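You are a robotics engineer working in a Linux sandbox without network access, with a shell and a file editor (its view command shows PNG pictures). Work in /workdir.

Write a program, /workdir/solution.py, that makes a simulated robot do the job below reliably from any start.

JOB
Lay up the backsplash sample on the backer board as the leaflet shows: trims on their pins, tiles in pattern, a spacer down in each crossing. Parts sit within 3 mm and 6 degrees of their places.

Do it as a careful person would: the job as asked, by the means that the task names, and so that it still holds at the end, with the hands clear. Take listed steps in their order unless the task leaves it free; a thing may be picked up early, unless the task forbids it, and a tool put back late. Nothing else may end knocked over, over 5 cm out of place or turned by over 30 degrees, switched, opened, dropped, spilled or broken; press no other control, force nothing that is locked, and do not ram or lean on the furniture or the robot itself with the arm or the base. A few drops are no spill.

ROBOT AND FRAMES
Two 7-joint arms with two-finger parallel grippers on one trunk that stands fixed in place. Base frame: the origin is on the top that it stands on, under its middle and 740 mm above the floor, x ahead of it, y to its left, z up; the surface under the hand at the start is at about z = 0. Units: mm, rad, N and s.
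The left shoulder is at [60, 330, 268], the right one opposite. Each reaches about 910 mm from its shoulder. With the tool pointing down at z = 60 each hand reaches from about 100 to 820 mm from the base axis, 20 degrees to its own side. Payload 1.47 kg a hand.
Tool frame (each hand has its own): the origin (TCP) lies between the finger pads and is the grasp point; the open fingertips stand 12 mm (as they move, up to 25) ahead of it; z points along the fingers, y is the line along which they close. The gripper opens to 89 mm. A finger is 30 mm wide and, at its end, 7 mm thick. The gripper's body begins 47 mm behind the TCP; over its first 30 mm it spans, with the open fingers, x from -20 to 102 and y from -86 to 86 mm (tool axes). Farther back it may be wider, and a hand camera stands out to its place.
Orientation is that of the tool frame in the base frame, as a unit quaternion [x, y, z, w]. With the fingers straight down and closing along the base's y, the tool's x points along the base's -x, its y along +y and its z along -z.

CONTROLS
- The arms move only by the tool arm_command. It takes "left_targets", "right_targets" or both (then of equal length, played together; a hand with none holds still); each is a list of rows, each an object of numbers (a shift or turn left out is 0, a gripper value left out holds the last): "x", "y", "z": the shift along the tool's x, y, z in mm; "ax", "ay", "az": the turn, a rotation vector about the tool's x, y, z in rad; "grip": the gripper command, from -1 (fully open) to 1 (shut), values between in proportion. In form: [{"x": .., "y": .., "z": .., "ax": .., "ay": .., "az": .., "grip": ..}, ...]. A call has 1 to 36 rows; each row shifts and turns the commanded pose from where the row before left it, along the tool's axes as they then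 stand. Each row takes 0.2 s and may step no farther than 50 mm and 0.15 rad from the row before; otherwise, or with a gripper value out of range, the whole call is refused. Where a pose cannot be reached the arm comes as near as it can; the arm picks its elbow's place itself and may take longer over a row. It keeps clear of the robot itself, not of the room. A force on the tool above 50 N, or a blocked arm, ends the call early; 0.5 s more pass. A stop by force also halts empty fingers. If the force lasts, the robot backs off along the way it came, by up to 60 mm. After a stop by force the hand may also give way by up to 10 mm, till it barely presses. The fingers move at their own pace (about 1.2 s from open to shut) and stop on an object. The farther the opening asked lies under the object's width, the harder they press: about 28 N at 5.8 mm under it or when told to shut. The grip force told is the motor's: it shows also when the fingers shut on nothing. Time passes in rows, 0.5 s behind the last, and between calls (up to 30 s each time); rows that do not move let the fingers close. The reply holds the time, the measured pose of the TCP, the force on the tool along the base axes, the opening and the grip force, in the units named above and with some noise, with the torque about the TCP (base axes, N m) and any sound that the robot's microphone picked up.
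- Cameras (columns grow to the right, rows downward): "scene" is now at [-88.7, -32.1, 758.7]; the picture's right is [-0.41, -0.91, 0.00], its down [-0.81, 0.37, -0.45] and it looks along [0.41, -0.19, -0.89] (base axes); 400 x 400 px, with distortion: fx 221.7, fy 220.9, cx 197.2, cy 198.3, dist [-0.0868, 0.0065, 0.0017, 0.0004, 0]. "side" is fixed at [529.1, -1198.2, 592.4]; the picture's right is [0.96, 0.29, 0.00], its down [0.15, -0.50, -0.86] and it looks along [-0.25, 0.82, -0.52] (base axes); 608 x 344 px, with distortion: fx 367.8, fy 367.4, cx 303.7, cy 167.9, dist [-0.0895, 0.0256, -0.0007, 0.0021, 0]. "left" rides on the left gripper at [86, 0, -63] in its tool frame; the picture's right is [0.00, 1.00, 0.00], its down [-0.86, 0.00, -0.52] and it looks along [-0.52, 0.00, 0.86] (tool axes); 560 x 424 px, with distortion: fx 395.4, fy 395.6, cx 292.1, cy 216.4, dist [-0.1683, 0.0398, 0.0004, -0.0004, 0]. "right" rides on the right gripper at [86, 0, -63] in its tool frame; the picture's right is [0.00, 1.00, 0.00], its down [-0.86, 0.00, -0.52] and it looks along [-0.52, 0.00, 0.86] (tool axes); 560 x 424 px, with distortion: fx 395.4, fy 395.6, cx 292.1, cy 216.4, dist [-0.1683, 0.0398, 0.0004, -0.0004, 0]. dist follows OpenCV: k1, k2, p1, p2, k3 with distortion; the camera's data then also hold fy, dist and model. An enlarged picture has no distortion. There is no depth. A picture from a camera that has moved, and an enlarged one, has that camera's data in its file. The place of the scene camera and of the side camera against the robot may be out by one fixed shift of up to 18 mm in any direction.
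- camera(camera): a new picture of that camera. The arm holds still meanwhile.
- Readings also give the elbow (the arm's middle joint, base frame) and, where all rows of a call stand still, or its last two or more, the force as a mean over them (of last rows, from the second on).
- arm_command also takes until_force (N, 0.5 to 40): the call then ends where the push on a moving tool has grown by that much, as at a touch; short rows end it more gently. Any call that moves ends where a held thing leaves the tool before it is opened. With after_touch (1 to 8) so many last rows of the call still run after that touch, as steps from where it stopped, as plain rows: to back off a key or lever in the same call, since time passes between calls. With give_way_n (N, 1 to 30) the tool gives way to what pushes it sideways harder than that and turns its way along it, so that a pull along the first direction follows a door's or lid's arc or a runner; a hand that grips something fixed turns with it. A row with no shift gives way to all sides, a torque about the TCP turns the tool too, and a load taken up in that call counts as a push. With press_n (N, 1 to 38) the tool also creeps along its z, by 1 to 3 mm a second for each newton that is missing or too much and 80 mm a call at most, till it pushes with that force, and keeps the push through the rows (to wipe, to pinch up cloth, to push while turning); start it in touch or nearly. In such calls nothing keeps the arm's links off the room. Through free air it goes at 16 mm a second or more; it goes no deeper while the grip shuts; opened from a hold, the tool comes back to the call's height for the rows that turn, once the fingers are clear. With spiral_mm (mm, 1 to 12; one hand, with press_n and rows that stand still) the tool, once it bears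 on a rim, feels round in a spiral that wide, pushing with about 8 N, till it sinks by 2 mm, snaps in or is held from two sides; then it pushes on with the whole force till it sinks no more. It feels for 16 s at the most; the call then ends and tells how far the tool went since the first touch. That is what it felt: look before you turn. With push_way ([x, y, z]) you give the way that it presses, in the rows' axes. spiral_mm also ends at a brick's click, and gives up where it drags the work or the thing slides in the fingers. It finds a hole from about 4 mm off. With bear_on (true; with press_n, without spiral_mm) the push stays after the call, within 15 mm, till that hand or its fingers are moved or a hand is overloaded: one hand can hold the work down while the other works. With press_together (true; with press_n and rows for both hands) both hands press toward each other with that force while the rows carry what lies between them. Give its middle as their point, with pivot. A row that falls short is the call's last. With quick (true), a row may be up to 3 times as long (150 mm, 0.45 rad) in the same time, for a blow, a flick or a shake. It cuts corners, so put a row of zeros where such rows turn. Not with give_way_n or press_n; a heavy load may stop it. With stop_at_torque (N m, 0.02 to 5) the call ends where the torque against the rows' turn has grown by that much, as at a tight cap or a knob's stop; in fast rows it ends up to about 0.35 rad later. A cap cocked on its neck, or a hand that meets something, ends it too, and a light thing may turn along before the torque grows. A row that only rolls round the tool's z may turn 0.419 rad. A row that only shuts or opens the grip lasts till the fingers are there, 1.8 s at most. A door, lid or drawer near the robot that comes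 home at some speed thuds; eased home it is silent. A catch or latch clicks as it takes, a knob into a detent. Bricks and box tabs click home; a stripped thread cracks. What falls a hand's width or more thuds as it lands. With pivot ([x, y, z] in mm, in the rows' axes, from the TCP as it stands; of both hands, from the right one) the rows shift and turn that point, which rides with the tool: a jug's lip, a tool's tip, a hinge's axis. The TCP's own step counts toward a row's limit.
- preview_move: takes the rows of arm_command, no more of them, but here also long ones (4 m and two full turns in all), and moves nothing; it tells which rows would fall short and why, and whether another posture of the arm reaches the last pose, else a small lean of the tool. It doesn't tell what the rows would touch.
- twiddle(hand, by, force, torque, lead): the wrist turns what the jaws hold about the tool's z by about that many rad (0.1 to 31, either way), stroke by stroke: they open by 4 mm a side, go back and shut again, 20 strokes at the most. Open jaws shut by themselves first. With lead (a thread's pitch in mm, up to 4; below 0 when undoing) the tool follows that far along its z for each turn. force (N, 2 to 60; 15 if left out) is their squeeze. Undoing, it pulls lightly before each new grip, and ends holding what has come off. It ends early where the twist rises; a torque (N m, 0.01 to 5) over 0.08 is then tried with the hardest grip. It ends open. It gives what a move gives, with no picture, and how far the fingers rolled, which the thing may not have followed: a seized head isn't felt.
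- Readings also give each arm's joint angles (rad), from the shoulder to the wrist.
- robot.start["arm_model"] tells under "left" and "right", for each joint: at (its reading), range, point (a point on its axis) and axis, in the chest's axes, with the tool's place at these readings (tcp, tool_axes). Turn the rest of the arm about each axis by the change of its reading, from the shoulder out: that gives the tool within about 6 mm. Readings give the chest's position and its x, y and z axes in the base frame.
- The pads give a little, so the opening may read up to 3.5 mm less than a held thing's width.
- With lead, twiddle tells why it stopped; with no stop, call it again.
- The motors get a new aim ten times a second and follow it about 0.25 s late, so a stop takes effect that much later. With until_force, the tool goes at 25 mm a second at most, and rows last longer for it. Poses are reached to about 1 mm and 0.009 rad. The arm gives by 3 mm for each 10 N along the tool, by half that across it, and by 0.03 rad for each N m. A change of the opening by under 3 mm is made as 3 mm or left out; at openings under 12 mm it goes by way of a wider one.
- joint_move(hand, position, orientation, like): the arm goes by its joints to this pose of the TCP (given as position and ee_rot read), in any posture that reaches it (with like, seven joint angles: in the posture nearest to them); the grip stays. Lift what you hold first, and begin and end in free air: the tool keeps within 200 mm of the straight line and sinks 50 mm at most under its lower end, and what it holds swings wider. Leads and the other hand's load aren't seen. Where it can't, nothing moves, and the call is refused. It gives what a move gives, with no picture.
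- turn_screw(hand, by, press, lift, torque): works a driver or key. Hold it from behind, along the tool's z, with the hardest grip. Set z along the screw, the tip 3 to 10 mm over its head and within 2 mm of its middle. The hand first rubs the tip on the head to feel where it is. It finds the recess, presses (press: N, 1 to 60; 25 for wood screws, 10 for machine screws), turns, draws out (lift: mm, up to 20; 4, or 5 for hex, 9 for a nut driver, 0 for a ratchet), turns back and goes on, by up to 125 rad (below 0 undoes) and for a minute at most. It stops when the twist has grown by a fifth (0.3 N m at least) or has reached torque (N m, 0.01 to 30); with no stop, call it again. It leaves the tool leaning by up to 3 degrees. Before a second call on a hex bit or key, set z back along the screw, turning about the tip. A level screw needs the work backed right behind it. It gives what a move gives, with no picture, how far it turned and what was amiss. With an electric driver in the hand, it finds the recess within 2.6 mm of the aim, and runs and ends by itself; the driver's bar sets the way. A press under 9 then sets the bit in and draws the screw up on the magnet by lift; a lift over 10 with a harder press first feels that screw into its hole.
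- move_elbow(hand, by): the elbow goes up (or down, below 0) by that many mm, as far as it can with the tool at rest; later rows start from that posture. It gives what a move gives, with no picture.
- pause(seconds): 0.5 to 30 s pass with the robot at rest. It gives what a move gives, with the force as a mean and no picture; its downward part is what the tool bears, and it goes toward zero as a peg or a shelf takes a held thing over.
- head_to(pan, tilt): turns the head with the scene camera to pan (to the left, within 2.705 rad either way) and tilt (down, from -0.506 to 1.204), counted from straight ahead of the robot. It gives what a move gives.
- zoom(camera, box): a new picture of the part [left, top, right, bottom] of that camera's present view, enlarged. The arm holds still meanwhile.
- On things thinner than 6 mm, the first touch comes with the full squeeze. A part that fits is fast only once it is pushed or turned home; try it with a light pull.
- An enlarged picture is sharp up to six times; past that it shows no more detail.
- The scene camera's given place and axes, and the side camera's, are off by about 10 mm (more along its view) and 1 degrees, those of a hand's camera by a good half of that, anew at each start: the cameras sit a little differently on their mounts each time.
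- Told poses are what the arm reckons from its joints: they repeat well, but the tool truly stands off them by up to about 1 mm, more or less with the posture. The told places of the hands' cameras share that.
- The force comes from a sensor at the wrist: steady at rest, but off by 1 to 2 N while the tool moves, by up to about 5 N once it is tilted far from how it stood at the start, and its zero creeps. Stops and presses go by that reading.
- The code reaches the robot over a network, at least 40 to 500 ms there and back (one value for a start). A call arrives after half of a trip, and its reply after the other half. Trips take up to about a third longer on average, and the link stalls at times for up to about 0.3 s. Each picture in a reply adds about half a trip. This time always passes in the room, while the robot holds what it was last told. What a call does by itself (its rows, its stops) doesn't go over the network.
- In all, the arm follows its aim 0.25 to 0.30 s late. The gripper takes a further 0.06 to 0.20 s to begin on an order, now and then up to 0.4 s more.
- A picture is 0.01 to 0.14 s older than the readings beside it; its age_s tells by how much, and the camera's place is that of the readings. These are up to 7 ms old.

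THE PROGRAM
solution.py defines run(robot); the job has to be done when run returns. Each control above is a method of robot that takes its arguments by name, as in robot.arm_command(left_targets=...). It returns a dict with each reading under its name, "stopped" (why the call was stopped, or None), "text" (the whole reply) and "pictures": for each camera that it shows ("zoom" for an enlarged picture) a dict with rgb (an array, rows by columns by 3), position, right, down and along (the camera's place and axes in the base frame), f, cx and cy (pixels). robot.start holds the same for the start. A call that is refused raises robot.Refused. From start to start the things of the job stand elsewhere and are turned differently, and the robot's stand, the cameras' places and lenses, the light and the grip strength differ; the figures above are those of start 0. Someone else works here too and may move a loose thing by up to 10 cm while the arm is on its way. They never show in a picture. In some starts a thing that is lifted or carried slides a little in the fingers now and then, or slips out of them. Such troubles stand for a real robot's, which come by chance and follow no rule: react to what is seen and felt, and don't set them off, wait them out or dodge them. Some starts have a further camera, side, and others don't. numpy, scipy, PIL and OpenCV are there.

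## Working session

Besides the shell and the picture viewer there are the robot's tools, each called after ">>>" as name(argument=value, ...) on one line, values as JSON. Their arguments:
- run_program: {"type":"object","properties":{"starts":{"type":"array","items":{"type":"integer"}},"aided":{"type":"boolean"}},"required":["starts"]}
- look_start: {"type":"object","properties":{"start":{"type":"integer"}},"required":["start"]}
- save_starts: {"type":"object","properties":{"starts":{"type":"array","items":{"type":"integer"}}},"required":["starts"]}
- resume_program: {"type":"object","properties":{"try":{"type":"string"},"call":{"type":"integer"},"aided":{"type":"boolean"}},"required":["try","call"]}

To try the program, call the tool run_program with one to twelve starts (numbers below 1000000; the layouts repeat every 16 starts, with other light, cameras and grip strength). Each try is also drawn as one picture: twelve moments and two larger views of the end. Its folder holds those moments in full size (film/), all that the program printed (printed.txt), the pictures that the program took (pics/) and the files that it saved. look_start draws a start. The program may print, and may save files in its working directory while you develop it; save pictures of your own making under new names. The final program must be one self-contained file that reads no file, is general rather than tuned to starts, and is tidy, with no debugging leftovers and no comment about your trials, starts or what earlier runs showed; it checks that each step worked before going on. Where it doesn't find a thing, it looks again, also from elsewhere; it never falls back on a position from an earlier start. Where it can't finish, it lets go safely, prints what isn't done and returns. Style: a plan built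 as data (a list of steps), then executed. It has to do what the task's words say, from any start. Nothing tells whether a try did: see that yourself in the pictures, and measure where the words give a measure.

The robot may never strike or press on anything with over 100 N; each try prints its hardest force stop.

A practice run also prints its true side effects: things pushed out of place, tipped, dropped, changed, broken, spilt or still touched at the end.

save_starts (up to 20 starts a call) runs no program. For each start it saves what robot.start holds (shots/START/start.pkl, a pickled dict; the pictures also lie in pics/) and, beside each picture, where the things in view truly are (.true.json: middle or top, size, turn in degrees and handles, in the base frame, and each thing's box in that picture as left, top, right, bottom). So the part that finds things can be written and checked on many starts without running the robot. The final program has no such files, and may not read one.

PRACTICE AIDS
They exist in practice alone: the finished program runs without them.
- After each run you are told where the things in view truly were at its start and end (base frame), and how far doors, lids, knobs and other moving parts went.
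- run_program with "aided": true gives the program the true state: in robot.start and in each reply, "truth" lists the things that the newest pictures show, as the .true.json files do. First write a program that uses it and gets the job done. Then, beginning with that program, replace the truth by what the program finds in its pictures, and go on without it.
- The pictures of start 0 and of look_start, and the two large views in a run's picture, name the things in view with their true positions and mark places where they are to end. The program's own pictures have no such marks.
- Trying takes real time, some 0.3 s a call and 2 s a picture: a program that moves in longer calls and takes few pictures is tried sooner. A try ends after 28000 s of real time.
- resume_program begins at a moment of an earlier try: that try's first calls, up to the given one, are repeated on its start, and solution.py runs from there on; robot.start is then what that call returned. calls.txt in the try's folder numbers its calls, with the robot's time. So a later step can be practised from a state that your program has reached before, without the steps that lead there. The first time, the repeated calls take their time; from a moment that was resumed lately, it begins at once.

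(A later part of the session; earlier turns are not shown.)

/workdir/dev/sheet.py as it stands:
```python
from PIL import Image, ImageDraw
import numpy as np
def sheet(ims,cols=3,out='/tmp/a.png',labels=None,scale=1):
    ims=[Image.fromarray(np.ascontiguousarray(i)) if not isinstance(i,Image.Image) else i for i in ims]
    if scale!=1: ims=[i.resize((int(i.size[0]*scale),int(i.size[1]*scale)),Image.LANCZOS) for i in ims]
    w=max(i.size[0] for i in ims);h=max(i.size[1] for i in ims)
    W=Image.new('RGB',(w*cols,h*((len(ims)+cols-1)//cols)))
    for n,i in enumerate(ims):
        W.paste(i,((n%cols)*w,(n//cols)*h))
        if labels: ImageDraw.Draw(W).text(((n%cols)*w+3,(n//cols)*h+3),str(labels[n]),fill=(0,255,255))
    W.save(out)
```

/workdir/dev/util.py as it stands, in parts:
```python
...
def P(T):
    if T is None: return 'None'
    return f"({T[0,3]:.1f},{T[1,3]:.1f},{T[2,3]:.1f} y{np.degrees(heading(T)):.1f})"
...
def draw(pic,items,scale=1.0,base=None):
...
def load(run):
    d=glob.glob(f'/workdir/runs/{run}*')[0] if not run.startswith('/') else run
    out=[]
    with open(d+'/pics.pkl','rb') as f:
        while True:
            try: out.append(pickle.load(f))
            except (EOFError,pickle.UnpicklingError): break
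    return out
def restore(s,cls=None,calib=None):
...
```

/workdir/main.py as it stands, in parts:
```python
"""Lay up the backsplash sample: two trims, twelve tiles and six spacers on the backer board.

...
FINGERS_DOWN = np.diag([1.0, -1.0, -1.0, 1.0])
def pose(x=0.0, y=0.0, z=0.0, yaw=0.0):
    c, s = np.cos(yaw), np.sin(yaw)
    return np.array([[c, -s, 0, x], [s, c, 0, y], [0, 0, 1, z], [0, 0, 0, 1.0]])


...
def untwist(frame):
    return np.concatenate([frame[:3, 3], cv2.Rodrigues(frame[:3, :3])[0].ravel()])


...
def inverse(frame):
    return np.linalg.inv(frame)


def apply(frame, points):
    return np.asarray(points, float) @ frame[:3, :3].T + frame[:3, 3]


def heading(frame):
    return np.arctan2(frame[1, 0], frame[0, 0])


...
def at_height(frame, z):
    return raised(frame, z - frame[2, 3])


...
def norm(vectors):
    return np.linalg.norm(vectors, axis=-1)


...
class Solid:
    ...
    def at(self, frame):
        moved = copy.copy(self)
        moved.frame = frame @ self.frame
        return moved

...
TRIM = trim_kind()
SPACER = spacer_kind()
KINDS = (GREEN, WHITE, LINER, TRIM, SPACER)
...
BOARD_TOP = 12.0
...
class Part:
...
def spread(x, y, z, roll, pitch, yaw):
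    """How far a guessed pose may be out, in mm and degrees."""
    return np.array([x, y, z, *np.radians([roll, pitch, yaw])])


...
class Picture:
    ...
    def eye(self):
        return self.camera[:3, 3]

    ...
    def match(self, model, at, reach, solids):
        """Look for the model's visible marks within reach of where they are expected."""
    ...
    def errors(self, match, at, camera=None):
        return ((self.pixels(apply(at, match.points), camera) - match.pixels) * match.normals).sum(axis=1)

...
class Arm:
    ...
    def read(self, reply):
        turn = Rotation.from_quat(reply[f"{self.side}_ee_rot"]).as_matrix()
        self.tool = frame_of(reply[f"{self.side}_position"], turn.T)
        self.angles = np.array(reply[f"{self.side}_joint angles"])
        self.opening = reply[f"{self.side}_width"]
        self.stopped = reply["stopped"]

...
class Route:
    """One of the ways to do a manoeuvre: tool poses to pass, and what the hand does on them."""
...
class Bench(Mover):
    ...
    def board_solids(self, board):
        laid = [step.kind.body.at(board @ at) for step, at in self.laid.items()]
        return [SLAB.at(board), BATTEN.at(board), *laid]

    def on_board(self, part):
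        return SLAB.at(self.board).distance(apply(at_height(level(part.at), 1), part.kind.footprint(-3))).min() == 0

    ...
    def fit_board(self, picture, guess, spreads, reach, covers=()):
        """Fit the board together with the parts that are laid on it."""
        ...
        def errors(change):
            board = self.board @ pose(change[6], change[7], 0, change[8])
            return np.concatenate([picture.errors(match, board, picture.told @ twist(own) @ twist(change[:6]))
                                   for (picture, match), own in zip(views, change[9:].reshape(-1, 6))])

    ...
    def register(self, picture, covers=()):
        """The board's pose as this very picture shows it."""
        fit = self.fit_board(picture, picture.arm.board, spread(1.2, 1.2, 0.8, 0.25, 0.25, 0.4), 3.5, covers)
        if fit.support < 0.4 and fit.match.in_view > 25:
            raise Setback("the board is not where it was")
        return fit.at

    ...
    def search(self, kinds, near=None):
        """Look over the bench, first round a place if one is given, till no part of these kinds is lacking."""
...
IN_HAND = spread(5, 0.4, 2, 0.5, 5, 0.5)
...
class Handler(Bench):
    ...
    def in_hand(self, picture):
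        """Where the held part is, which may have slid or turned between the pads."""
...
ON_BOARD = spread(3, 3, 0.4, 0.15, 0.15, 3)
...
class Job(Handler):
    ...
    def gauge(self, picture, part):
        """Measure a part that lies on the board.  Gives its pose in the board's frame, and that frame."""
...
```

View /tmp/a.png

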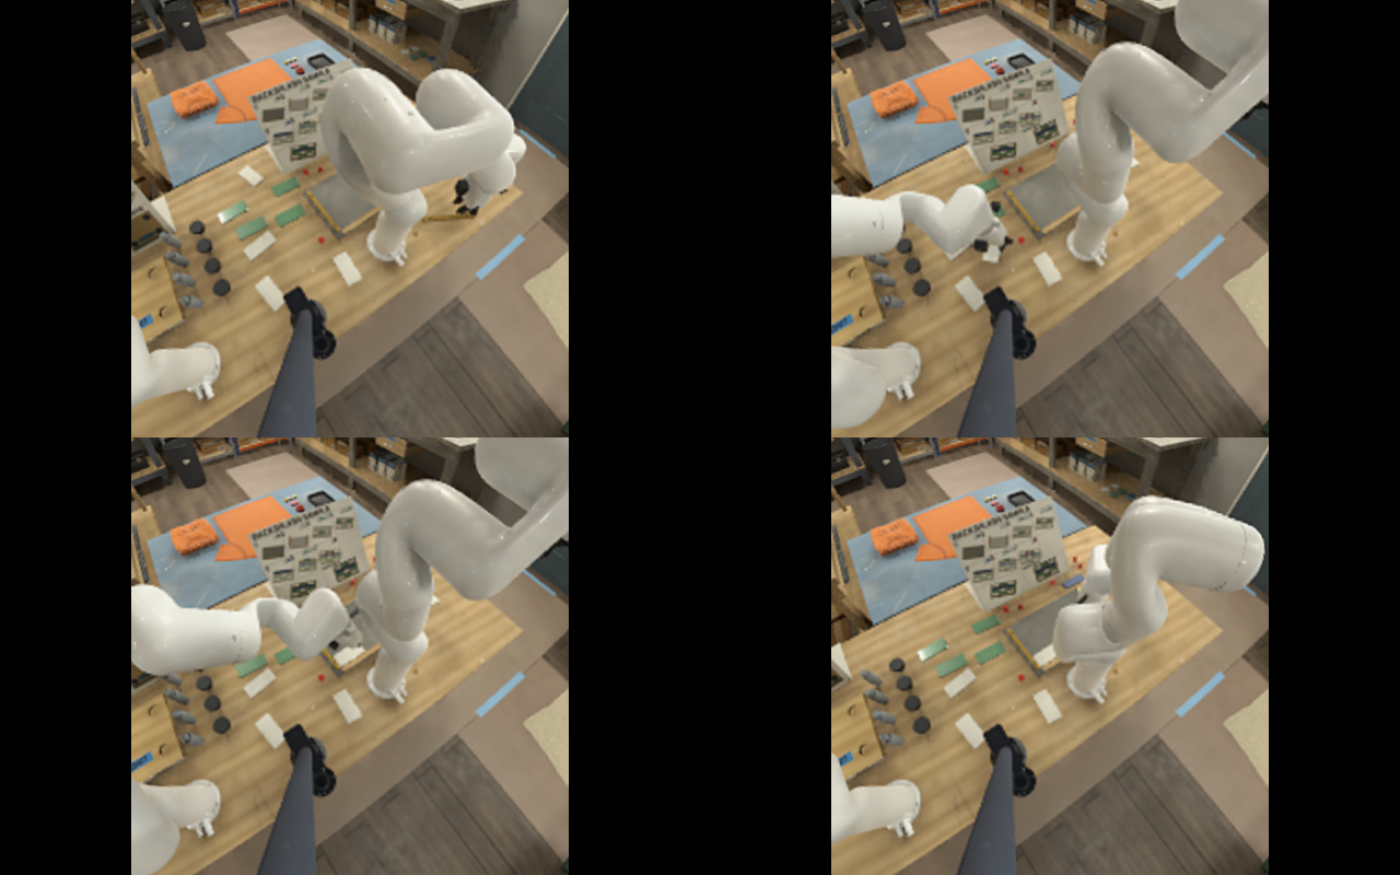

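```bash
cd /workdir && cat > dev/place_stats.py <<'E'
import sys,re,glob; sys.path.insert(0,'/workdir/dev')
from util import *
num=r'(-?[\d.]+)'
PO=rf'\({num},{num},{num} y{num}'
for run in sys.argv[1:]:
    d=glob.glob(f'/workdir/runs/{run}*')[0]
    L=open(d+'/log.txt').read().split('\n')
    S=load(d); B=S[-1]['board']; R=B[:2,:2]
    print(run,P(B))
    for i,l in enumerate(L):
        if ' line_up goal' in l:
            g=np.array(re.search(PO,l).groups(),float)
            out=[];ga=[]
            for m in L[i+1:i+45]:
                if 'line_up' in m or 'pick_up' in m or '=====' in m or 'SETBACK' in m: 
                    tail=m.split('] ',1)[1][:40] if 'SETBACK' in m else ''; break
                if '   . ' in m and not ga:
                    p=np.array(re.search(PO,m).groups(),float); e=(p[:2]-g[:2])@R
                    w=float(re.search(r' w ([\d.]+)',m).group(1))
                    out.append(f"{e[0]:.1f}"+('o' if w%1>9 or 52<w<57 or 36<w<41 else ''))
                if ' gauge ' in m:
                    p=np.array(re.search(PO,m).groups(),float); kind=m.split()[4 if m[1]==' ' else 3]
                    t=re.search(rf'TRUE \[{num}, {num}',m)
                    ga.append(f"{p[0]:.1f}/{p[1]:.1f}/{p[3]:.1f}")
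            if ga: print(l[:14],'du',' '.join(out),'| g',' '.join(ga),tail)
E
python3 dev/place_stats.py 010_start0 010_start100 | cut -c1-200
```

```text
010_start0 (300.8,-274.4,0.0 y-91.1)
[ 151.6 c71] l du -0.6 0.9 0.5 0.5 0.8 | g -169.3/3.3/90.2 
[ 184.5 c91] l du -0.4 -0.0 -0.0 -0.0 -0.4 | g 169.4/3.6/89.9 
[ 215.8 c111]  du 2.6 2.4 0.2 0.2o 0.2o | g -106.3/-54.1/-0.0 SETBACK the white tile came to lie askew
[ 240.7 c129]  du 2.6 2.3 -0.0 0.1 -0.2o 1.0o | g -108.2/-54.9/0.1 SETBACK the white tile does not lie wher
[ 289.5 c163]  du 2.1 2.1 2.4 0.2 -0.0o 0.3o | g -109.0/-55.2/0.2 SETBACK the white tile does not lie wher
[ 340.4 c198]  du 2.2 2.0 -0.3 -0.3o 0.5o | g -108.7/-55.0/-0.1 -108.3/-67.6/0.1 -108.4/-70.0/-0.1 -108.7/-69.9/-0.2 
[ 389.3 c227]  du -2.7 -2.7 -3.0 -0.9 0.6 0.6o 0.4o | g 106.8/-54.6/0.1 SETBACK the white tile came to lie askew
[ 417.1 c247]  du -2.0 -2.2 0.1 0.1o 0.4o | g 106.7/-54.5/0.3 SETBACK the white tile came to lie askew
[ 442.7 c265]  du -1.7 -3.1 -3.1 -0.7 0.3 0.3o 0.6o | g 108.1/-55.2/0.4 SETBACK the white tile does not lie wher
[ 490.3 c300]  du -2.1 -2.2 -0.0 -0.2 0.2o 0.2o | g 108.2/-55.4/0.3 SETBACK the white tile does not lie wher
[ 536.5 c334]  du -2.7 -2.0 -0.3 -0.3 -0.6o 0.4o | g 105.5/-55.2/0.3 SETBACK the white tile came to lie askew
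[ 562.4 c353]  du -2.6 -2.9 -2.8 -0.2 -0.2o -0.1o | g 106.7/-55.1/0.2 106.8/-67.8/0.3 106.7/-69.3/0.2 106.6/-69.9/0.2 106.9/-70.6/0.2 
[ 618.6 c386]  du 0.1 0.3 0.2 0.2o -0.4o | g 0.0/-54.9/0.1 0.6/-68.6/-0.1 0.7/-69.3/-0.0 0.7/-69.3/-0.0 0.5/-70.2/-0.1 0.1/-70.2/0.1 
[ 666.2 c418]  du 3.2 3.1 2.7 -0.2 -0.3o -0.6o | g -108.6/-5.0/-0.2 -108.3/-13.6/-0.1 -108.4/-14.9/-0.1 -108.4/-15.0/-0.1 -108.5/-15.8/-0.1 -108.6/-16.2/-0.1 
[ 728.2 c455]  du -2.2 -2.3 -0.3 -0.4o -0.3o | g 107.6/-4.4/-0.1 108.1/-12.5/0.4 108.2/-14.4/0.5 108.2/-16.2/0.5 108.6/-16.4/0.7 
[ 775.3 c485]  du -0.3 -0.2 -0.2 -0.2o 0.5o | g 0.3/-4.8/0.0 0.0/-12.6/0.3 0.2/-15.8/0.4 0.7/-16.0/0.1 
[ 819.1 c513]  du 2.6 2.5 0.2 0.2o -0.1o | g -107.1/41.8/-0.1 SETBACK the blue liner came to lie askew
[ 848.7 c535]  du 2.4 2.2 -0.3 -0.2o -0.2o | g -107.5/42.0/0.1 -107.2/33.5/0.5 -107.2/31.3/0.3 -107.2/30.6/0.3 -107.7/30.3/-0.0 
[ 891.1 c565]  du -2.7 -2.5 -0.1 -0.1o 0.2o | g 107.0/42.1/-0.1 SETBACK the blue liner came to lie askew
[ 916.1 c583]  du -2.7 -2.5 -0.1 -0.2o -0.4o | g 108.1/41.2/-0.3 SETBACK there is no way to push the blue
[ 967.9 c616]  du -1.6 -3.1 -3.0 -0.4 -0.4o -0.6o | g 106.6/41.4/-0.1 SETBACK the blue liner came to lie askew
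[ 995.0 c635]  du -2.8 -2.5 -0.6 -0.2 -0.3o -0.6o | g 107.0/41.5/-0.3 107.1/32.7/0.1 107.0/31.3/-0.0 107.0/31.2/0.0 107.0/30.2/-0.2 107.1/29.9/0.1 
[1049.4 c669]  du 0.3 -0.4 -0.3 0.3 0.3o 0.3o | g 1.3/41.3/0.2 SETBACK the blue liner came to lie askew
[1075.8 c688]  du 0.4 -0.3 -0.3 -0.3o -0.1o | g -0.4/41.0/-0.5 -0.5/33.1/0.5 -0.4/30.8/0.5 0.1/30.7/0.3 
[1124.2 c718]  du 1.7 2.9 2.5 0.2 0.3o 1.4o | g -106.9/88.3/0.2 SETBACK the white tile came to lie askew
[1151.2 c737]  du 3.2 3.0 2.8 0.3 -0.5o 0.4o | g -108.0/88.7/0.3 -106.8/80.1/0.6 -106.8/78.2/0.5 -106.8/75.7/0.5 -107.3/75.4/0.2 SETBACK the white tile is off its place
[1204.7 c777]  du 3.1 1.9 1.7 -0.5 0.9 0.7o 0.8o | g -107.0/88.5/0.3 -106.8/80.1/0.4 -106.7/77.9/0.3 -107.2/76.8/0.4 -106.8/75.9/0.2 
[1255.1 c810]  du -2.2 -2.0 -0.1 0.2 0.2o 0.2o | g 108.2/88.6/0.5 107.5/80.6/0.2 107.6/77.6/-0.1 107.9/76.3/-0.0 107.9/76.2/0.2 
[1310.5 c846]  du -0.0 0.3 -0.1 -0.1o 0.1o | g 1.5/87.3/-0.6 SETBACK the green tile came to lie askew
[1336.0 c864]  du -0.0 0.2 0.3 0.3o 0.1o | g 1.0/88.0/-0.8 0.7/80.2/0.3 1.1/77.6/-0.1 1.5/76.5/-0.0 1.7/76.6/-0.5 SETBACK the green tile is off its place
[1395.3 c906]  du 1.1 -0.7 -0.8 -0.8 0.3 0.1o -0.1o | g -1.4/86.4/1.1 SETBACK the green tile came to lie askew
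[1422.9 c926]  du -0.3 -0.1 -0.2 -0.3o 0.4o | g -2.1/87.0/1.1 SETBACK the green tile came to lie askew
[1452.6 c944]  du 0.2 0.7 0.5 0.5o 0.2o | g 0.4/88.7/0.0 1.4/80.5/0.4 0.5/77.3/0.1 0.5/77.4/0.0 1.5/76.3/0.2 1.2/76.0/0.2 
010_start100 (311.5,-289.5,0.0 y-90.2)
[ 169.2 c93] l du -0.5 0.2 -0.2 -0.2 0.2 | g -169.4/3.3/90.1 
[ 195.0 c112]  du 0.2 0.2 0.2 0.2 0.0 | g 169.6/3.4/90.0 
[ 218.4 c132]  du 2.1 2.9 0.5 -0.5 -0.5o 0.4o | g -108.3/-54.5/0.2 SETBACK the white tile does not lie wher
[ 252.9 c166]  du 2.6 1.8 0.1 -0.2o 0.3o | g -108.5/-54.5/0.1 SETBACK the white tile does not lie wher
[ 286.6 c199]  du 2.5 3.1 0.5 0.5o 0.6o | g -106.6/-54.2/0.1 SETBACK the white tile came to lie askew
[ 304.8 c217]  du 2.8 2.5 -0.0 0.2 0.1o 0.4o | g -107.9/-54.3/0.2 SETBACK the white tile does not lie wher
[ 368.6 c269]  du 2.4 2.4 0.2 0.1o 0.0o | g -108.5/-54.9/-0.0 -108.3/-67.3/-0.1 -108.2/-69.1/-0.2 -108.5/-69.8/-0.2 -109.6/-70.1/-0.2 
[ 409.0 c302]  du -3.0 -3.0 -0.8 -0.8 0.2o -0.2o | g 109.4/-55.2/0.0 SETBACK the white tile came to lie askew
[ 428.2 c321]  du -2.9 -2.1 -2.2 -0.0 -0.1o -0.0o | g 108.6/-54.0/0.1 108.9/-66.1/0.1 108.6/-69.2/0.1 109.0/-70.6/0.1 109.3/-70.5/0.2 
[ 470.6 c355]  du 0.1 0.6 0.4 0.6 -0.3o 0.3o | g 0.2/-55.1/0.2 0.8/-66.2/0.0 0.8/-68.8/0.0 1.0/-70.1/0.0 0.7/-70.1/0.1 
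[ 506.5 c386]  du 2.7 2.8 -0.2 0.2o 0.6o | g -107.8/-4.7/0.2 -107.1/-11.7/0.5 -107.0/-15.1/0.2 -107.0/-15.1/0.3 -107.1/-15.7/0.2 -107.5/-15.9/0.2 
[ 556.3 c423]  du -3.0 -1.8 -1.9 0.8 0.3 0.3o 0.5o | g 108.4/-5.5/0.3 107.9/-13.1/0.5 108.1/-15.8/0.7 108.2/-15.8/0.5 
[ 594.9 c453]  du 0.2 0.7 0.2 -0.2 -0.2o -0.1o | g 1.0/-4.7/0.2 SETBACK the white tile came to lie askew
[ 614.4 c472]  du 0.2 0.3 0.4 0.4o 0.1o | g 1.4/-5.0/0.1 SETBACK the white tile came to lie askew
[ 633.7 c490]  du -0.0 -0.0 0.4 0.4o 0.8o | g 0.4/-4.5/0.1 0.4/-11.6/0.1 2.0/-15.1/0.1 2.1/-16.4/0.0 1.8/-16.3/0.3 SETBACK the white tile is off its place
[ 676.0 c530]  du -0.1 0.1 0.1 -0.0o -0.1o | g 0.2/-4.5/0.0 0.4/-12.4/-0.1 0.6/-15.3/-0.1 -0.9/-15.7/0.2 
[ 712.9 c560]  du 2.0 3.1 2.7 0.5 0.5o 0.5o | g -107.4/41.7/0.2 -107.1/33.7/0.5 -107.1/31.3/0.4 -107.0/30.5/0.4 -107.9/30.3/0.3 
[ 748.4 c593]  du -2.8 -2.2 -2.3 0.5 0.3o 0.1o | g 107.1/41.3/0.3 SETBACK the blue liner came to lie askew
[ 769.8 c614]  du -2.6 -2.5 0.2 -0.7 0.3o 0.0o | g 107.0/40.6/0.6 SETBACK the blue liner came to lie askew
[ 791.6 c635]  du -2.5 -2.8 -2.8 -0.7 0.4 0.3o 0.0o | g 107.7/41.1/-0.0 107.3/33.8/0.5 107.2/31.2/0.4 107.2/30.5/0.4 107.3/30.7/0.1 
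[ 828.4 c667]  du 0.5 0.0 0.0 0.0o 0.1o | g -0.1/41.9/0.0 -0.1/34.3/-0.8 0.8/29.9/-0.1 0.4/29.8/0.0 
[ 862.5 c696]  du 2.5 1.9 -0.5 -0.4o 0.3o | g -107.4/87.8/0.1 -106.3/80.3/0.1 -106.1/77.6/-0.1 -106.2/76.6/-0.1 -107.0/76.7/0.0 
[ 901.8 c728]  du -3.2 -2.4 -2.9 0.3 0.2o 0.5o | g 110.2/88.1/-0.2 SETBACK the white tile came to lie askew
[ 921.1 c747]  du -2.4 -2.9 -2.5 -0.5 -0.3o -0.1o | g 106.3/87.7/0.1 SETBACK the white tile came to lie askew
[ 940.8 c766]  du -2.3 -2.0 0.2 -0.0o 0.0o | g 106.7/88.1/0.0 SETBACK the white tile came to lie askew
[ 959.9 c784]  du -3.1 -1.8 -2.8 0.8 0.7 -0.4o 0.2o | g 107.0/87.9/0.0 106.5/80.6/-0.6 106.5/76.5/-0.2 107.0/76.5/-0.0 
[ 998.9 c815]  du -0.3 -0.5 -0.3 -0.3 -0.3o 0.2o | g 0.0/87.2/-0.6 0.4/81.0/0.1 0.1/77.7/0.1 0.4/76.3/0.1 0.9/76.7/-0.2 
[1029.8 c844]  du -0.3 0.1 -0.2 -0.1 -0.1 | g -53.4/-43.1/1.1 
```

```bash
cd /workdir && cat > /tmp/g.py <<'E'
import sys,re,glob; sys.path.insert(0,'/workdir/dev')
from util import *
num=r'(-?[\d.]+)'
PO=rf'\({num},{num},{num} y{num}'
for run in sys.argv[1:]:
    d=glob.glob(f'/workdir/runs/{run}*')[0]
    L=open(d+'/log.txt').read().split('\n')
    rows=[];first=False
    for l in L:
        if 'line_up' in l: first=True
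        if ' gauge ' in l and 'TRUE' in l and 'trim' not in l and 'spacer' not in l:
            p=np.array(re.search(PO,l).groups(),float); t=np.array(re.search(rf'TRUE \[{num}, {num}',l).groups(),float)
            rows.append((*p[:2],*t,first,int(re.search(r'#(\d+)',l).group(1)))); first=False
    r=np.array(rows); A=r[:,:2]; T=r[:,2:4]
    a,t=A-A.mean(0),T-T.mean(0); ang=np.arctan2((a[:,0]*t[:,1]-a[:,1]*t[:,0]).sum(),(a*t).sum()); R=pose(yaw=ang)[:2,:2]
    TB=t@R+A.mean(0); e=A-TB; f=r[:,4]>0
    print(run,'yaw',np.degrees(ang),'first: mean',e[f].mean(0),'sd',e[f].std(0),' rest: mean',e[~f].mean(0),'sd',e[~f].std(0))
    tgt=np.round(A[:,0]/108.2)*108.2
    print(' true-target first',np.round((TB[:,0]-tgt)[f],1)); print(' gauge-true first',np.round(e[f,0],1)); print(' n',r[f,5].astype(int))
    print(' worst',[(int(r[k,5]),round(e[k,0],1)) for k in np.argsort(-np.abs(e[:,0]))[:10]])
E
python3 /tmp/g.py 010_start0 010_start100
```

```text
010_start0 yaw -91.1979289427752 first: mean [-0.21 -0.07] sd [0.82 0.4 ]  rest: mean [0.11 0.04] sd [0.9  0.39]
 true-target first [ 1.2  0.2 -1.8 -0.8 -0.1 -0.1 -0.1 -0.1 -1.1 -0.1  0.  -0.8 -0.2  1.   0.2  0.2 -0.2  0.9 -1.1 -0.1  1.   0.   0.2 -0.8  0.2  1.9  1.1  1.1 -0.9 -1.9  1. ]
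 gauge-true first [ 0.7 -0.2  1.   0.3 -1.3 -1.4  0.   0.1 -1.6 -1.4 -0.   0.4 -0.4 -0.7  0.9  0.5 -1.  -1.  -0.5 -1.1  0.3 -0.4  1.1  1.   1.  -1.9  0.4 -0.1 -0.5 -0.2 -0.6]
 n [ 30  34  41  48  55  59  63  70  77  81  89  98 107 115 122 128 136 140 147 151 160 164 171 175 185 193 203 207 218 222 226]
 worst [(176, np.float64(2.0)), (177, np.float64(2.0)), (178, np.float64(1.9)), (193, np.float64(-1.9)), (84, np.float64(-1.8)), (194, np.float64(-1.7)), (195, np.float64(-1.7)), (83, np.float64(-1.7)), (77, np.float64(-1.6)), (82, np.float64(-1.5))]
010_start100 yaw -90.06338803415105 first: mean [-0.07  0.1 ] sd [0.69 0.3 ]  rest: mean [ 0.03 -0.05] sd [0.88 0.33]
 true-target first [-0.6 -0.6  0.4  0.4 -0.6  2.   1.   0.2  0.3  0.9  0.1  1.1  1.1  0.1 -0.7 -1.1 -1.1 -0.1  0.1  0.2  1.8 -1.2 -0.2 -0.2  1. ]
 gauge-true first [ 0.5  0.3  1.2 -0.1  0.3 -0.8 -0.6  0.   0.1 -0.7  0.9  0.3 -0.7  0.1  1.5  0.  -0.1 -0.4 -0.2  0.6  0.2 -0.7 -1.3 -1.  -1. ]
 n [ 38  45  52  56  68  77  81  89  97 106 113 117 121 131 139 148 153 158 166 173 181 185 189 193 200]
 worst [(142, np.float64(1.9)), (175, np.float64(1.9)), (140, np.float64(1.8)), (176, np.float64(1.8)), (174, np.float64(1.7)), (195, np.float64(-1.5)), (194, np.float64(-1.5)), (139, np.float64(1.5)), (189, np.float64(-1.3)), (52, np.float64(1.2))]
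```

```bash
cd /workdir && cat > /tmp/v.py <<'E'
import sys; sys.path.insert(0,'/workdir/dev')
from util import *
S=load(sys.argv[1]); ims=[]
for n in map(int,sys.argv[2:]):
    s=S[n-1]; b,pic=restore(s)
    part=[p for p in b.loose if b.on_board(p)][0]
    fb=b.fit_board(pic,pic.arm.board,spread(1.2,1.2,0.8,0.25,0.25,0.4),3.5)
    board=fb.at
    guess = board @ at_height(inverse(b.board) @ part.at, BOARD_TOP)
    fit = pic.fit(part.kind.model, guess, ON_BOARD, 4, b.board_solids(board))
    print(n,P(inverse(board)@fit.at),fit.hits,fit.match.in_view,fit.pinning,'board',fb.hits,fb.match.in_view,fb.pinning,untwist(inverse(pic.tool)@board@inverse(pic.arm.board)@pic.tool)*(1,1,1,57.3,57.3,57.3))
    for name,f,fr in (('board',fb,np.eye(4)),('tile',fit,inverse(board)@fit.at)):
        m=f.match; e=pic.errors(m,f.at); eu=pic.errors(m,f.at@pose(x=1))-e
        k=np.abs(eu)>0.6; pts=apply(fr,m.points)[k]; du=(-e/np.where(k,eu,1))[k]
        keys=np.round(pts[:,[0,2]]/1.0).astype(int)
        print('   ',name,[(tuple(map(int,kk)),int((keys==kk).all(1).sum()),round(float(np.median(du[(keys==kk).all(1)])),1)) for kk in np.unique(keys,axis=0)])
    ims.append(draw(pic,[(fb,(255,0,0)),(fit,(0,0,255))],1.25))
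sheet(ims,2,'/tmp/a.png',None,1)
E
python3 /tmp/v.py 010_start0 175 176 77 193
```

```text
175 (-108.0,88.7,12.6 y0.3) 105 107 35 board 197 230 115 [-0.22  0.6   1.59  0.07 -0.4  -0.18]
    board [((-185, 0), 23, -0.1), ((-185, 3), 1, 0.1), ((-185, 8), 1, 0.0), ((-178, 12), 19, 0.0), ((-178, 14), 1, -0.2), ((-178, 16), 1, -0.1), ((-178, 20), 1, 0.1), ((-178, 22), 1, -0.0), ((-177, 12), 12, 0.7), ((-173, 24), 8, -0.0), ((-172, 24), 3, -0.0), ((-171, 24), 4, 0.1), ((-169, 24), 1, -0.2), ((-168, 24), 3, 0.1), ((-167, 24), 5, 0.0), ((-166, 24), 6, -0.0), ((-162, 24), 5, 0.0), ((-161, 24), 11, -0.1), ((-160, 18), 11, 0.1), ((-160, 19), 1, -0.2), ((-57, 21), 8, 0.7), ((-54, 12), 1, 1.3), ((-51, 18), 9, 0.1)]
    tile [((-160, 19), 17, -0.0), ((-160, 20), 2, 0.2), ((-57, 21), 16, -0.1), ((-56, 21), 2, -0.4)]
176 (-106.8,80.1,12.2 y0.6) 63 65 16 board 107 124 68 [-0.39  0.09  0.61 -0.29  0.11  0.12]
    board [((-185, 0), 15, 0.1), ((-185, 3), 1, 0.8), ((-185, 8), 1, 0.7), ((-178, 12), 18, -0.0), ((-173, 24), 9, -0.1), ((-172, 24), 2, -0.1), ((-171, 24), 4, 0.0), ((-169, 24), 1, -0.1), ((-168, 24), 3, -0.3), ((-167, 24), 4, 0.0), ((-166, 24), 7, 0.1), ((-57, 19), 1, -0.1), ((-56, 21), 5, -0.3), ((-51, 18), 1, -0.4)]
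    tile [((-159, 19), 17, 0.1), ((-159, 20), 1, -0.7)]
77 (105.5,-55.2,11.2 y0.3) 107 107 37 board 183 184 79 [ 0.01  0.46  0.11  0.15 -0.13  0.03]
    board [((54, 12), 8, 0.1), ((160, 14), 1, 0.3), ((161, 24), 22, 0.1), ((165, 24), 2, 0.3), ((166, 24), 6, 0.3), ((167, 24), 4, 0.3), ((168, 24), 3, 0.5), ((170, 24), 2, -0.2), ((171, 24), 3, -0.1), ((172, 24), 4, 0.1), ((173, 24), 6, -0.0), ((177, 12), 41, -0.1), ((177, 14), 1, -0.1), ((177, 16), 1, -0.1), ((177, 20), 1, -0.2), ((177, 22), 1, -0.2), ((185, 0), 30, 0.0), ((185, 3), 1, -0.2), ((185, 8), 1, -0.4)]
    tile [((54, 20), 18, 0.2), ((157, 18), 9, -0.0), ((157, 19), 1, 0.1), ((158, 18), 8, -0.0), ((158, 19), 1, 0.1)]
193 (108.2,88.6,12.5 y0.5) 106 107 36 board 154 163 73 [-1.05 -0.1   1.25 -0.09 -0.38  0.05]
    board [((54, 12), 1, -0.8), ((55, 18), 11, 0.1), ((55, 19), 1, 0.0), ((56, 18), 1, -0.7), ((160, 21), 9, 0.9), ((161, 12), 1, 0.2), ((166, 24), 6, 0.5), ((167, 24), 4, 0.3), ((168, 24), 4, 0.4), ((171, 24), 4, -0.7), ((172, 24), 4, -0.5), ((173, 24), 6, -0.1), ((177, 24), 19, 0.1), ((178, 24), 4, -0.1), ((184, 12), 3, 0.2)]
    tile [((56, 19), 17, -0.0), ((56, 20), 2, 1.0), ((159, 22), 14, 0.1), ((160, 21), 2, -0.3), ((160, 22), 2, 0.2)]
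```

View /tmp/a.png

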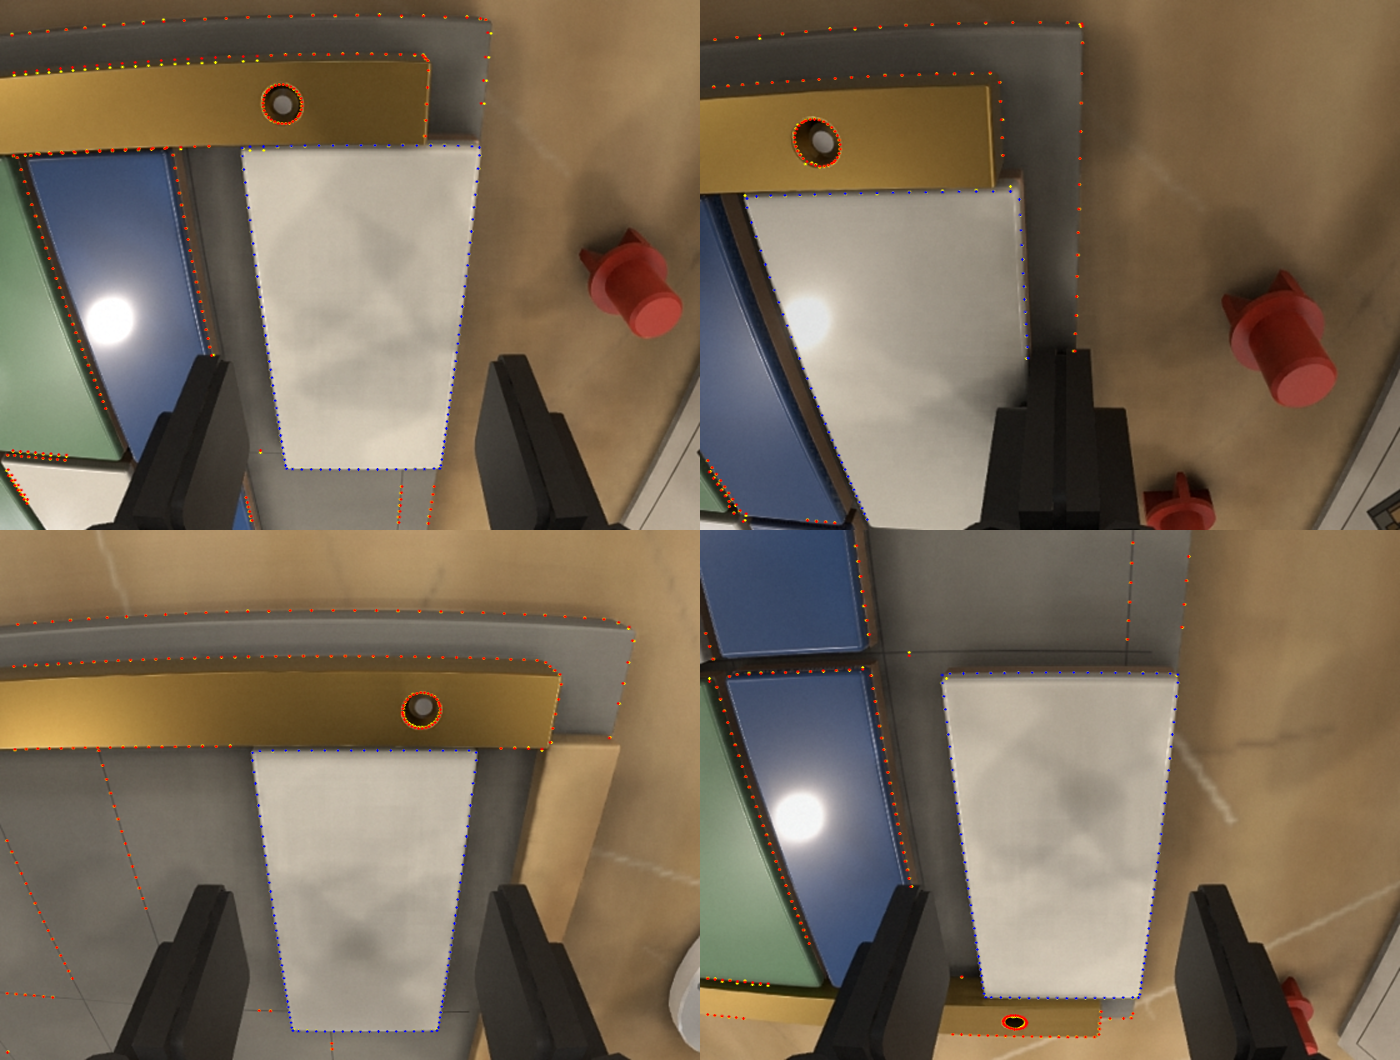

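```bash
cd /workdir && cat > dev/vis_eval.py <<'E'
"""errors of line_up's and gauge's measures against the (rounded) truth"""
import sys,re,glob; sys.path.insert(0,'/workdir/dev')
from util import *
num=r'(-?[\d.]+)'
PO=rf'\({num},{num},{num} y{num}(?: tilt{num},{num})?'
def cases(run):
    d=glob.glob(f'/workdir/runs/{run}*')[0]; L=open(d+'/log.txt').read().split('\n'); S=load(d); out=[]; kind=None; K={k.name:k for k in KINDS}
    for i,l in enumerate(L):
        if ' pick_up ' in l: kind=K[re.search(r'pick_up ([a-z ]+) \(',l).group(1)]; hold0=[float(x or 0) for x in re.findall(PO,l)[1]]
        if ' in_hand ' in l: out.append(('hand',S[int(re.search(r'#(\d+)',l).group(1))-1],kind,hold0))
        if ' gauge ' in l: out.append(('gauge',S[int(re.search(r'#(\d+)',l).group(1))-1],kind,[float(x or 0) for x in re.search(PO,l).groups()]))
    return out
def truth_near(s,p):
    x=min([x for x in s['truth'] if x['name']!='backer board'],key=lambda x:norm(np.array(x['centre'][:2])-p[:2]))
    return np.array(x['centre'][:2],float)
def evaluate(run,laid_fix=None):
    rows=[]
    for mode,s,kind,h in cases(run):
        if kind in (TRIM,SPACER): continue
        b,pic=restore(s)
        if laid_fix: laid_fix(b,s)
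        try:
            if mode=='hand':
                b.held=Route([],0,arm=pic.arm,part=Part(kind,np.eye(4)),hold=pose(*h[:3],np.radians(h[3]))@FINGERS_DOWN)
                at=b.in_hand(pic); board=b.register(pic,[kind.body.at(at)]); seen=inverse(board)@at
            else:
                part=[p for p in b.loose if b.on_board(p)][0]; seen,board=b.gauge(pic,part)
        except Setback as e: print('  fail',mode,s['n'],e); continue
        t=truth_near(s,(b.board@seen)[:3,3])
        toward=np.sign((inverse(b.board)@pic.camera)[0,3]-seen[0,3])
        rows.append((*seen[:2,3],*t,mode=='hand',s['n'],toward,s['opening']<20,seen[2,3]))
    return np.array(rows),b
def report(run,r,b):
    yaw=heading(b.board); TB=(r[:,2:4]-b.board[:2,3])@pose(yaw=yaw)[:2,:2]
    dy=np.polyfit(TB[:,0],r[:,1]-TB[:,1],1)[0]; TB=TB@pose(yaw=-dy)[:2,:2]
    e=r[:,:2]-TB; e-=np.median(e,axis=0); side=np.round(r[:,0]/108)
    for name,m in (('hand',r[:,4]>0),('gauge',(r[:,4]==0)&(r[:,7]==0)),('push',(r[:,4]==0)&(r[:,7]>0))):
        txt=f"{run} {name:5s} rms {np.sqrt((e[m]**2).mean(0))} max {np.abs(e[m]).max(0)}"
        for lab,k in (('cam out',side*r[:,6]>0),('cam in',side*r[:,6]<0),('mid',side==0)):
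            x=(e[:,0]*r[:,6])[m&k]
            if len(x): txt+=f" | {lab} n{len(x)} {x.mean():+.2f}~{x.std():.2f}"
        print(txt)
    return e
if __name__=='__main__':
    for run in sys.argv[1:]:
        r,b=evaluate(run); report(run,r,b)
E
time python3 dev/vis_eval.py 010_start0 010_start100
```

```text
  fail gauge 226 the blue liner does not lie where it was put
  fail gauge 227 the blue liner does not lie where it was put
  fail gauge 228 the blue liner does not lie where it was put
  fail gauge 229 the blue liner does not lie where it was put
  fail gauge 230 the blue liner does not lie where it was put
  fail gauge 231 the blue liner does not lie where it was put
010_start0 hand  rms [1.23 0.46] max [4.01 1.41] | cam out n21 +0.27~1.38 | cam in n4 +0.56~0.32 | mid n12 +0.39~0.95
010_start0 gauge rms [6.18 0.52] max [33.51  1.9 ] | cam out n18 -2.68~7.50 | cam in n4 +0.68~0.63 | mid n8 -0.08~0.38
010_start0 push  rms [0.94 0.33] max [2.1  0.86] | cam out n21 -1.03~0.72 | cam in n16 +0.48~0.60 | mid n15 -0.07~0.47
010_start100 hand  rms [1.01 0.35] max [2.84 0.81] | cam out n11 -0.11~1.04 | cam in n12 -0.60~1.06 | mid n7 +0.24~0.21
010_start100 gauge rms [0.7 0.3] max [1.62 0.64] | cam out n10 -0.72~0.56 | cam in n8 +0.31~0.27 | mid n7 +0.05~0.58
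010_start100 push  rms [0.89 0.34] max [2.02 0.78] | cam out n11 -1.51~0.41 | cam in n20 +0.32~0.43 | mid n18 -0.11~0.56
real	0m12.807s
user	0m12.669s
sys	0m0.272s
```

```bash
cd /workdir && cat > /tmp/w.py <<'E'
import sys; sys.path.insert(0,'/workdir/dev')
from vis_eval import *
import vis_eval
for run in sys.argv[1:]:
    r,b=evaluate(run); e=report(run,r,b)
    m=r[:,4]>0
    print([(int(n),round(float(x),1),round(float(z),1)) for n,x,z in zip(r[m,5],(e[:,0]*r[:,6])[m],r[m,8])])
E
python3 /tmp/w.py 010_start0 010_start100 | grep "^\["; dev/L 010_start0 195 216 | grep "in_hand\|pick_up\|fit_board\|line_up"; dev/L 010_start0 | grep "in_hand" | awk '{print $4,$5,$6,$7,$8,$9,$10}' | paste - - | head -24
```

```text
[(29, 0.2, 25.6), (33, 0.8, 26.2), (40, -1.9, 25.7), (47, 0.1, 25.9), (54, 0.3, 26.2), (58, 0.4, 26.1), (62, -0.2, 26.5), (69, -0.1, 26.6), (76, 0.5, 26.7), (80, 0.1, 26.1), (88, 0.2, 25.5), (97, 0.5, 24.8), (106, 0.7, 25.6), (114, 0.1, 26.2), (121, -0.4, 25.5), (125, 3.8, 26.2), (126, -1.1, 27.1), (127, 0.6, 27.4), (135, 0.2, 26.1), (139, -0.4, 26.8), (145, 4.0, 25.7), (146, -2.0, 27.6), (150, 0.0, 26.5), (159, 0.4, 25.4), (163, 0.4, 25.8), (170, 0.1, 26.2), (174, 0.5, 26.9), (184, 0.0, 26.7), (192, 0.9, 27.5), (200, -1.5, 24.1), (201, -1.0, 29.9), (202, 0.1, 27.9), (206, 1.4, 26.7), (216, 1.2, 27.3), (217, 1.5, 25.5), (221, 1.8, 26.6), (225, 0.1, 27.1)]
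[(37, 0.2, 25.5), (44, 0.2, 26.7), (51, 0.4, 26.7), (55, 0.5, 26.1), (67, 0.5, 26.9), (75, 0.8, 25.7), (76, 0.8, 27.5), (80, 0.1, 26.6), (88, 0.4, 25.2), (96, -0.3, 24.4), (105, -0.2, 25.0), (112, 0.2, 25.6), (116, 0.1, 26.6), (120, 0.4, 26.3), (130, 0.3, 26.7), (137, -2.8, 23.8), (138, -0.7, 27.8), (146, -2.0, 23.2), (147, -1.0, 28.4), (151, -2.4, 24.1), (152, -0.7, 28.5), (156, -1.9, 23.3), (157, -0.8, 28.5), (165, -0.2, 25.2), (172, 0.3, 26.5), (180, -1.3, 27.0), (184, 0.7, 26.9), (188, 0.6, 27.5), (192, 0.8, 26.9), (199, 0.5, 26.1)]
[ 212.5 c109] pick_up white tile (296.7,-15.4,0.0 y81.1) hold (0.0,0.0,25.5 y0.0) w 49.9 TRUE [297.0, -14.0, 5.0] y-99.0 t0
[ 215.8 c111] in_hand #29 hold (-1.6,-0.5,26.6 y-0.0) 60/62 pin17
[ 215.8 c111] fit_board #29 hits 155/158 pin69 d [ 0.18 0.4 -0.34 0.06 -0.33 -0.06]
[ 215.8 c111] line_up goal (248.9,-166.4,39.0 y88.9) from (248.1,-165.5,52.6 y88.9)
in_hand #21 hold (-5.1,-0.1,28.9 y179.8 tilt-0.1,-0.8) 83/83	in_hand #25 hold (-4.7,-0.2,28.7 y180.0 tilt-0.1,-0.7) 82/83
in_hand #29 hold (-1.6,-0.5,26.6 y-0.0) 60/62 pin17	in_hand #33 hold (1.1,0.2,26.2 y179.8) 60/62 pin17
in_hand #40 hold (-0.9,0.3,25.2 y180.0) 57/57 pin19	in_hand #47 hold (-1.4,0.3,27.4 y-0.2) 60/62 pin17
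in_hand #54 hold (-1.7,0.7,26.9 y-0.1) 59/62 pin17	in_hand #58 hold (-1.3,0.2,26.3 y0.0) 60/62 pin17
in_hand #62 hold (-1.2,0.4,26.1 y-0.0) 58/61 pin17	in_hand #69 hold (-0.8,0.5,24.6 y-0.0) 57/59 pin17
in_hand #76 hold (13.3,0.4,25.1 y-0.2) 47/49 pin17	in_hand #80 hold (-1.4,0.2,26.9 y0.1) 59/62 pin17
in_hand #88 hold (-0.0,-1.1,28.3 y179.9) 62/65 pin17	in_hand #97 hold (-0.2,-1.1,27.9 y-179.9) 62/65 pin17
in_hand #106 hold (-1.4,-0.2,27.7 y0.3) 60/62 pin17	in_hand #114 hold (-1.1,0.2,26.7 y0.1) 60/62 pin17
in_hand #121 hold (-0.1,-0.3,29.1 y-0.1 tilt0.1,0.5) 55/57	in_hand #125 hold (4.2,0.4,28.6 y179.9 tilt0.1,0.5) 56/58
in_hand #126 hold (0.3,0.2,28.7 y179.9) 55/57 pin11	in_hand #127 hold (0.5,0.5,29.0 y179.9) 55/57 pin11
in_hand #135 hold (0.3,-0.8,29.0 y179.9) 53/56 pin11	in_hand #139 hold (-15.2,-0.1,27.7 y-0.5 tilt-0.1,-0.5) 69/71
in_hand #145 hold (-3.3,0.4,29.7 y-0.2) 55/59 pin12	in_hand #146 hold (-0.0,-0.1,29.2 y-0.2) 55/57 pin11
in_hand #150 hold (-1.0,0.2,28.6 y-0.5) 54/56 pin11	#159 hold (0.3,0.1,29.4 y-0.3 tilt0.1,0.9) 57/59 pin11
#163 hold (0.2,-0.2,29.6 y179.7 tilt0.0,1.1) 57/59 pin11	#170 hold (-0.4,-0.1,27.6 y0.1) 61/63 pin17 
#174 hold (0.9,0.4,26.7 y179.8) 60/62 pin17 	#184 hold (1.0,0.4,25.0 y180.0) 58/60 pin17 
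#192 hold (-1.1,-0.4,26.5 y0.0) 60/62 pin17 	#200 hold (-15.8,0.6,27.5 y0.1 tilt-0.1,-0.5) 83/85 pin35
#201 hold (-15.2,0.0,26.8 y0.1 tilt-0.1,-0.5) 83/85 pin35	#202 hold (-15.4,0.0,26.4 y0.1 tilt-0.0,-0.5) 83/85 pin35
#206 hold (0.2,0.4,27.2 y-180.0) 60/63 pin17 	#216 hold (1.9,0.2,24.7 y180.0) 57/59 pin17 
#217 hold (1.6,-0.6,25.1 y179.9) 57/59 pin17 	#221 hold (-0.4,0.9,26.8 y-0.2) 60/62 pin17 
#225 hold (-0.2,-0.5,26.0 y-0.1) 61/63 pin17 	
```

```bash
cd /workdir && cat > /tmp/v2.py <<'E'
import sys; sys.path.insert(0,'/workdir/dev')
from vis_eval import *
ims=[]
for arg in sys.argv[1:]:
  run,ns=arg.split(':'); ns=list(map(int,ns.split(',')))
  for mode,s,kind,h in cases(run):
    if mode!='hand' or s['n'] not in ns: continue
    b,pic=restore(s)
    b.held=Route([],0,arm=pic.arm,part=Part(kind,np.eye(4)),hold=pose(*h[:3],np.radians(h[3]))@FINGERS_DOWN)
    at=b.in_hand(pic); fb=b.fit_board(pic,pic.arm.board,spread(1.2,1.2,0.8,0.25,0.25,0.4),3.5,[kind.body.at(at)])
    f=pic.fit(kind.model,at,IN_HAND/10,1)
    print(s['n'],'hold',P(b.held.hold),'seen',P(inverse(fb.at)@at),'board',fb.hits,fb.match.in_view,fb.pinning,untwist(inverse(pic.tool)@fb.at@inverse(pic.arm.board)@pic.tool)*(1,1,1,57.3,57.3,57.3))
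    ims.append(draw(pic,[(fb,(255,0,0)),(f,(0,0,255))],1.25))
sheet(ims,2,'/tmp/a.png',None,1)
E
python3 /tmp/v2.py 010_start0:40,125 010_start100:137,180
```

```text
40 hold (-0.9,0.3,25.2 y180.0) seen (-106.0,-54.4,25.7 y0.2) board 150 175 69 [ 1.29 -0.01 -0.43 -0.04 -0.56  0.23]
125 hold (4.2,0.4,28.6 y179.9) seen (-112.9,39.9,26.2 y0.0) board 234 262 124 [ 0.09  0.76  0.47 -0.14 -0.24 -0.08]
137 hold (1.8,0.7,29.3 y-0.1) seen (-106.2,40.9,23.8 y179.7) board 270 334 122 [ 0.53  0.68 -0.66  0.32 -0.11  0.03]
180 hold (-31.9,-0.2,26.2 y-179.9) seen (106.7,86.6,27.0 y180.0) board 160 170 69 [-0.12  0.26  0.91  0.17 -0.22  0.12]
```

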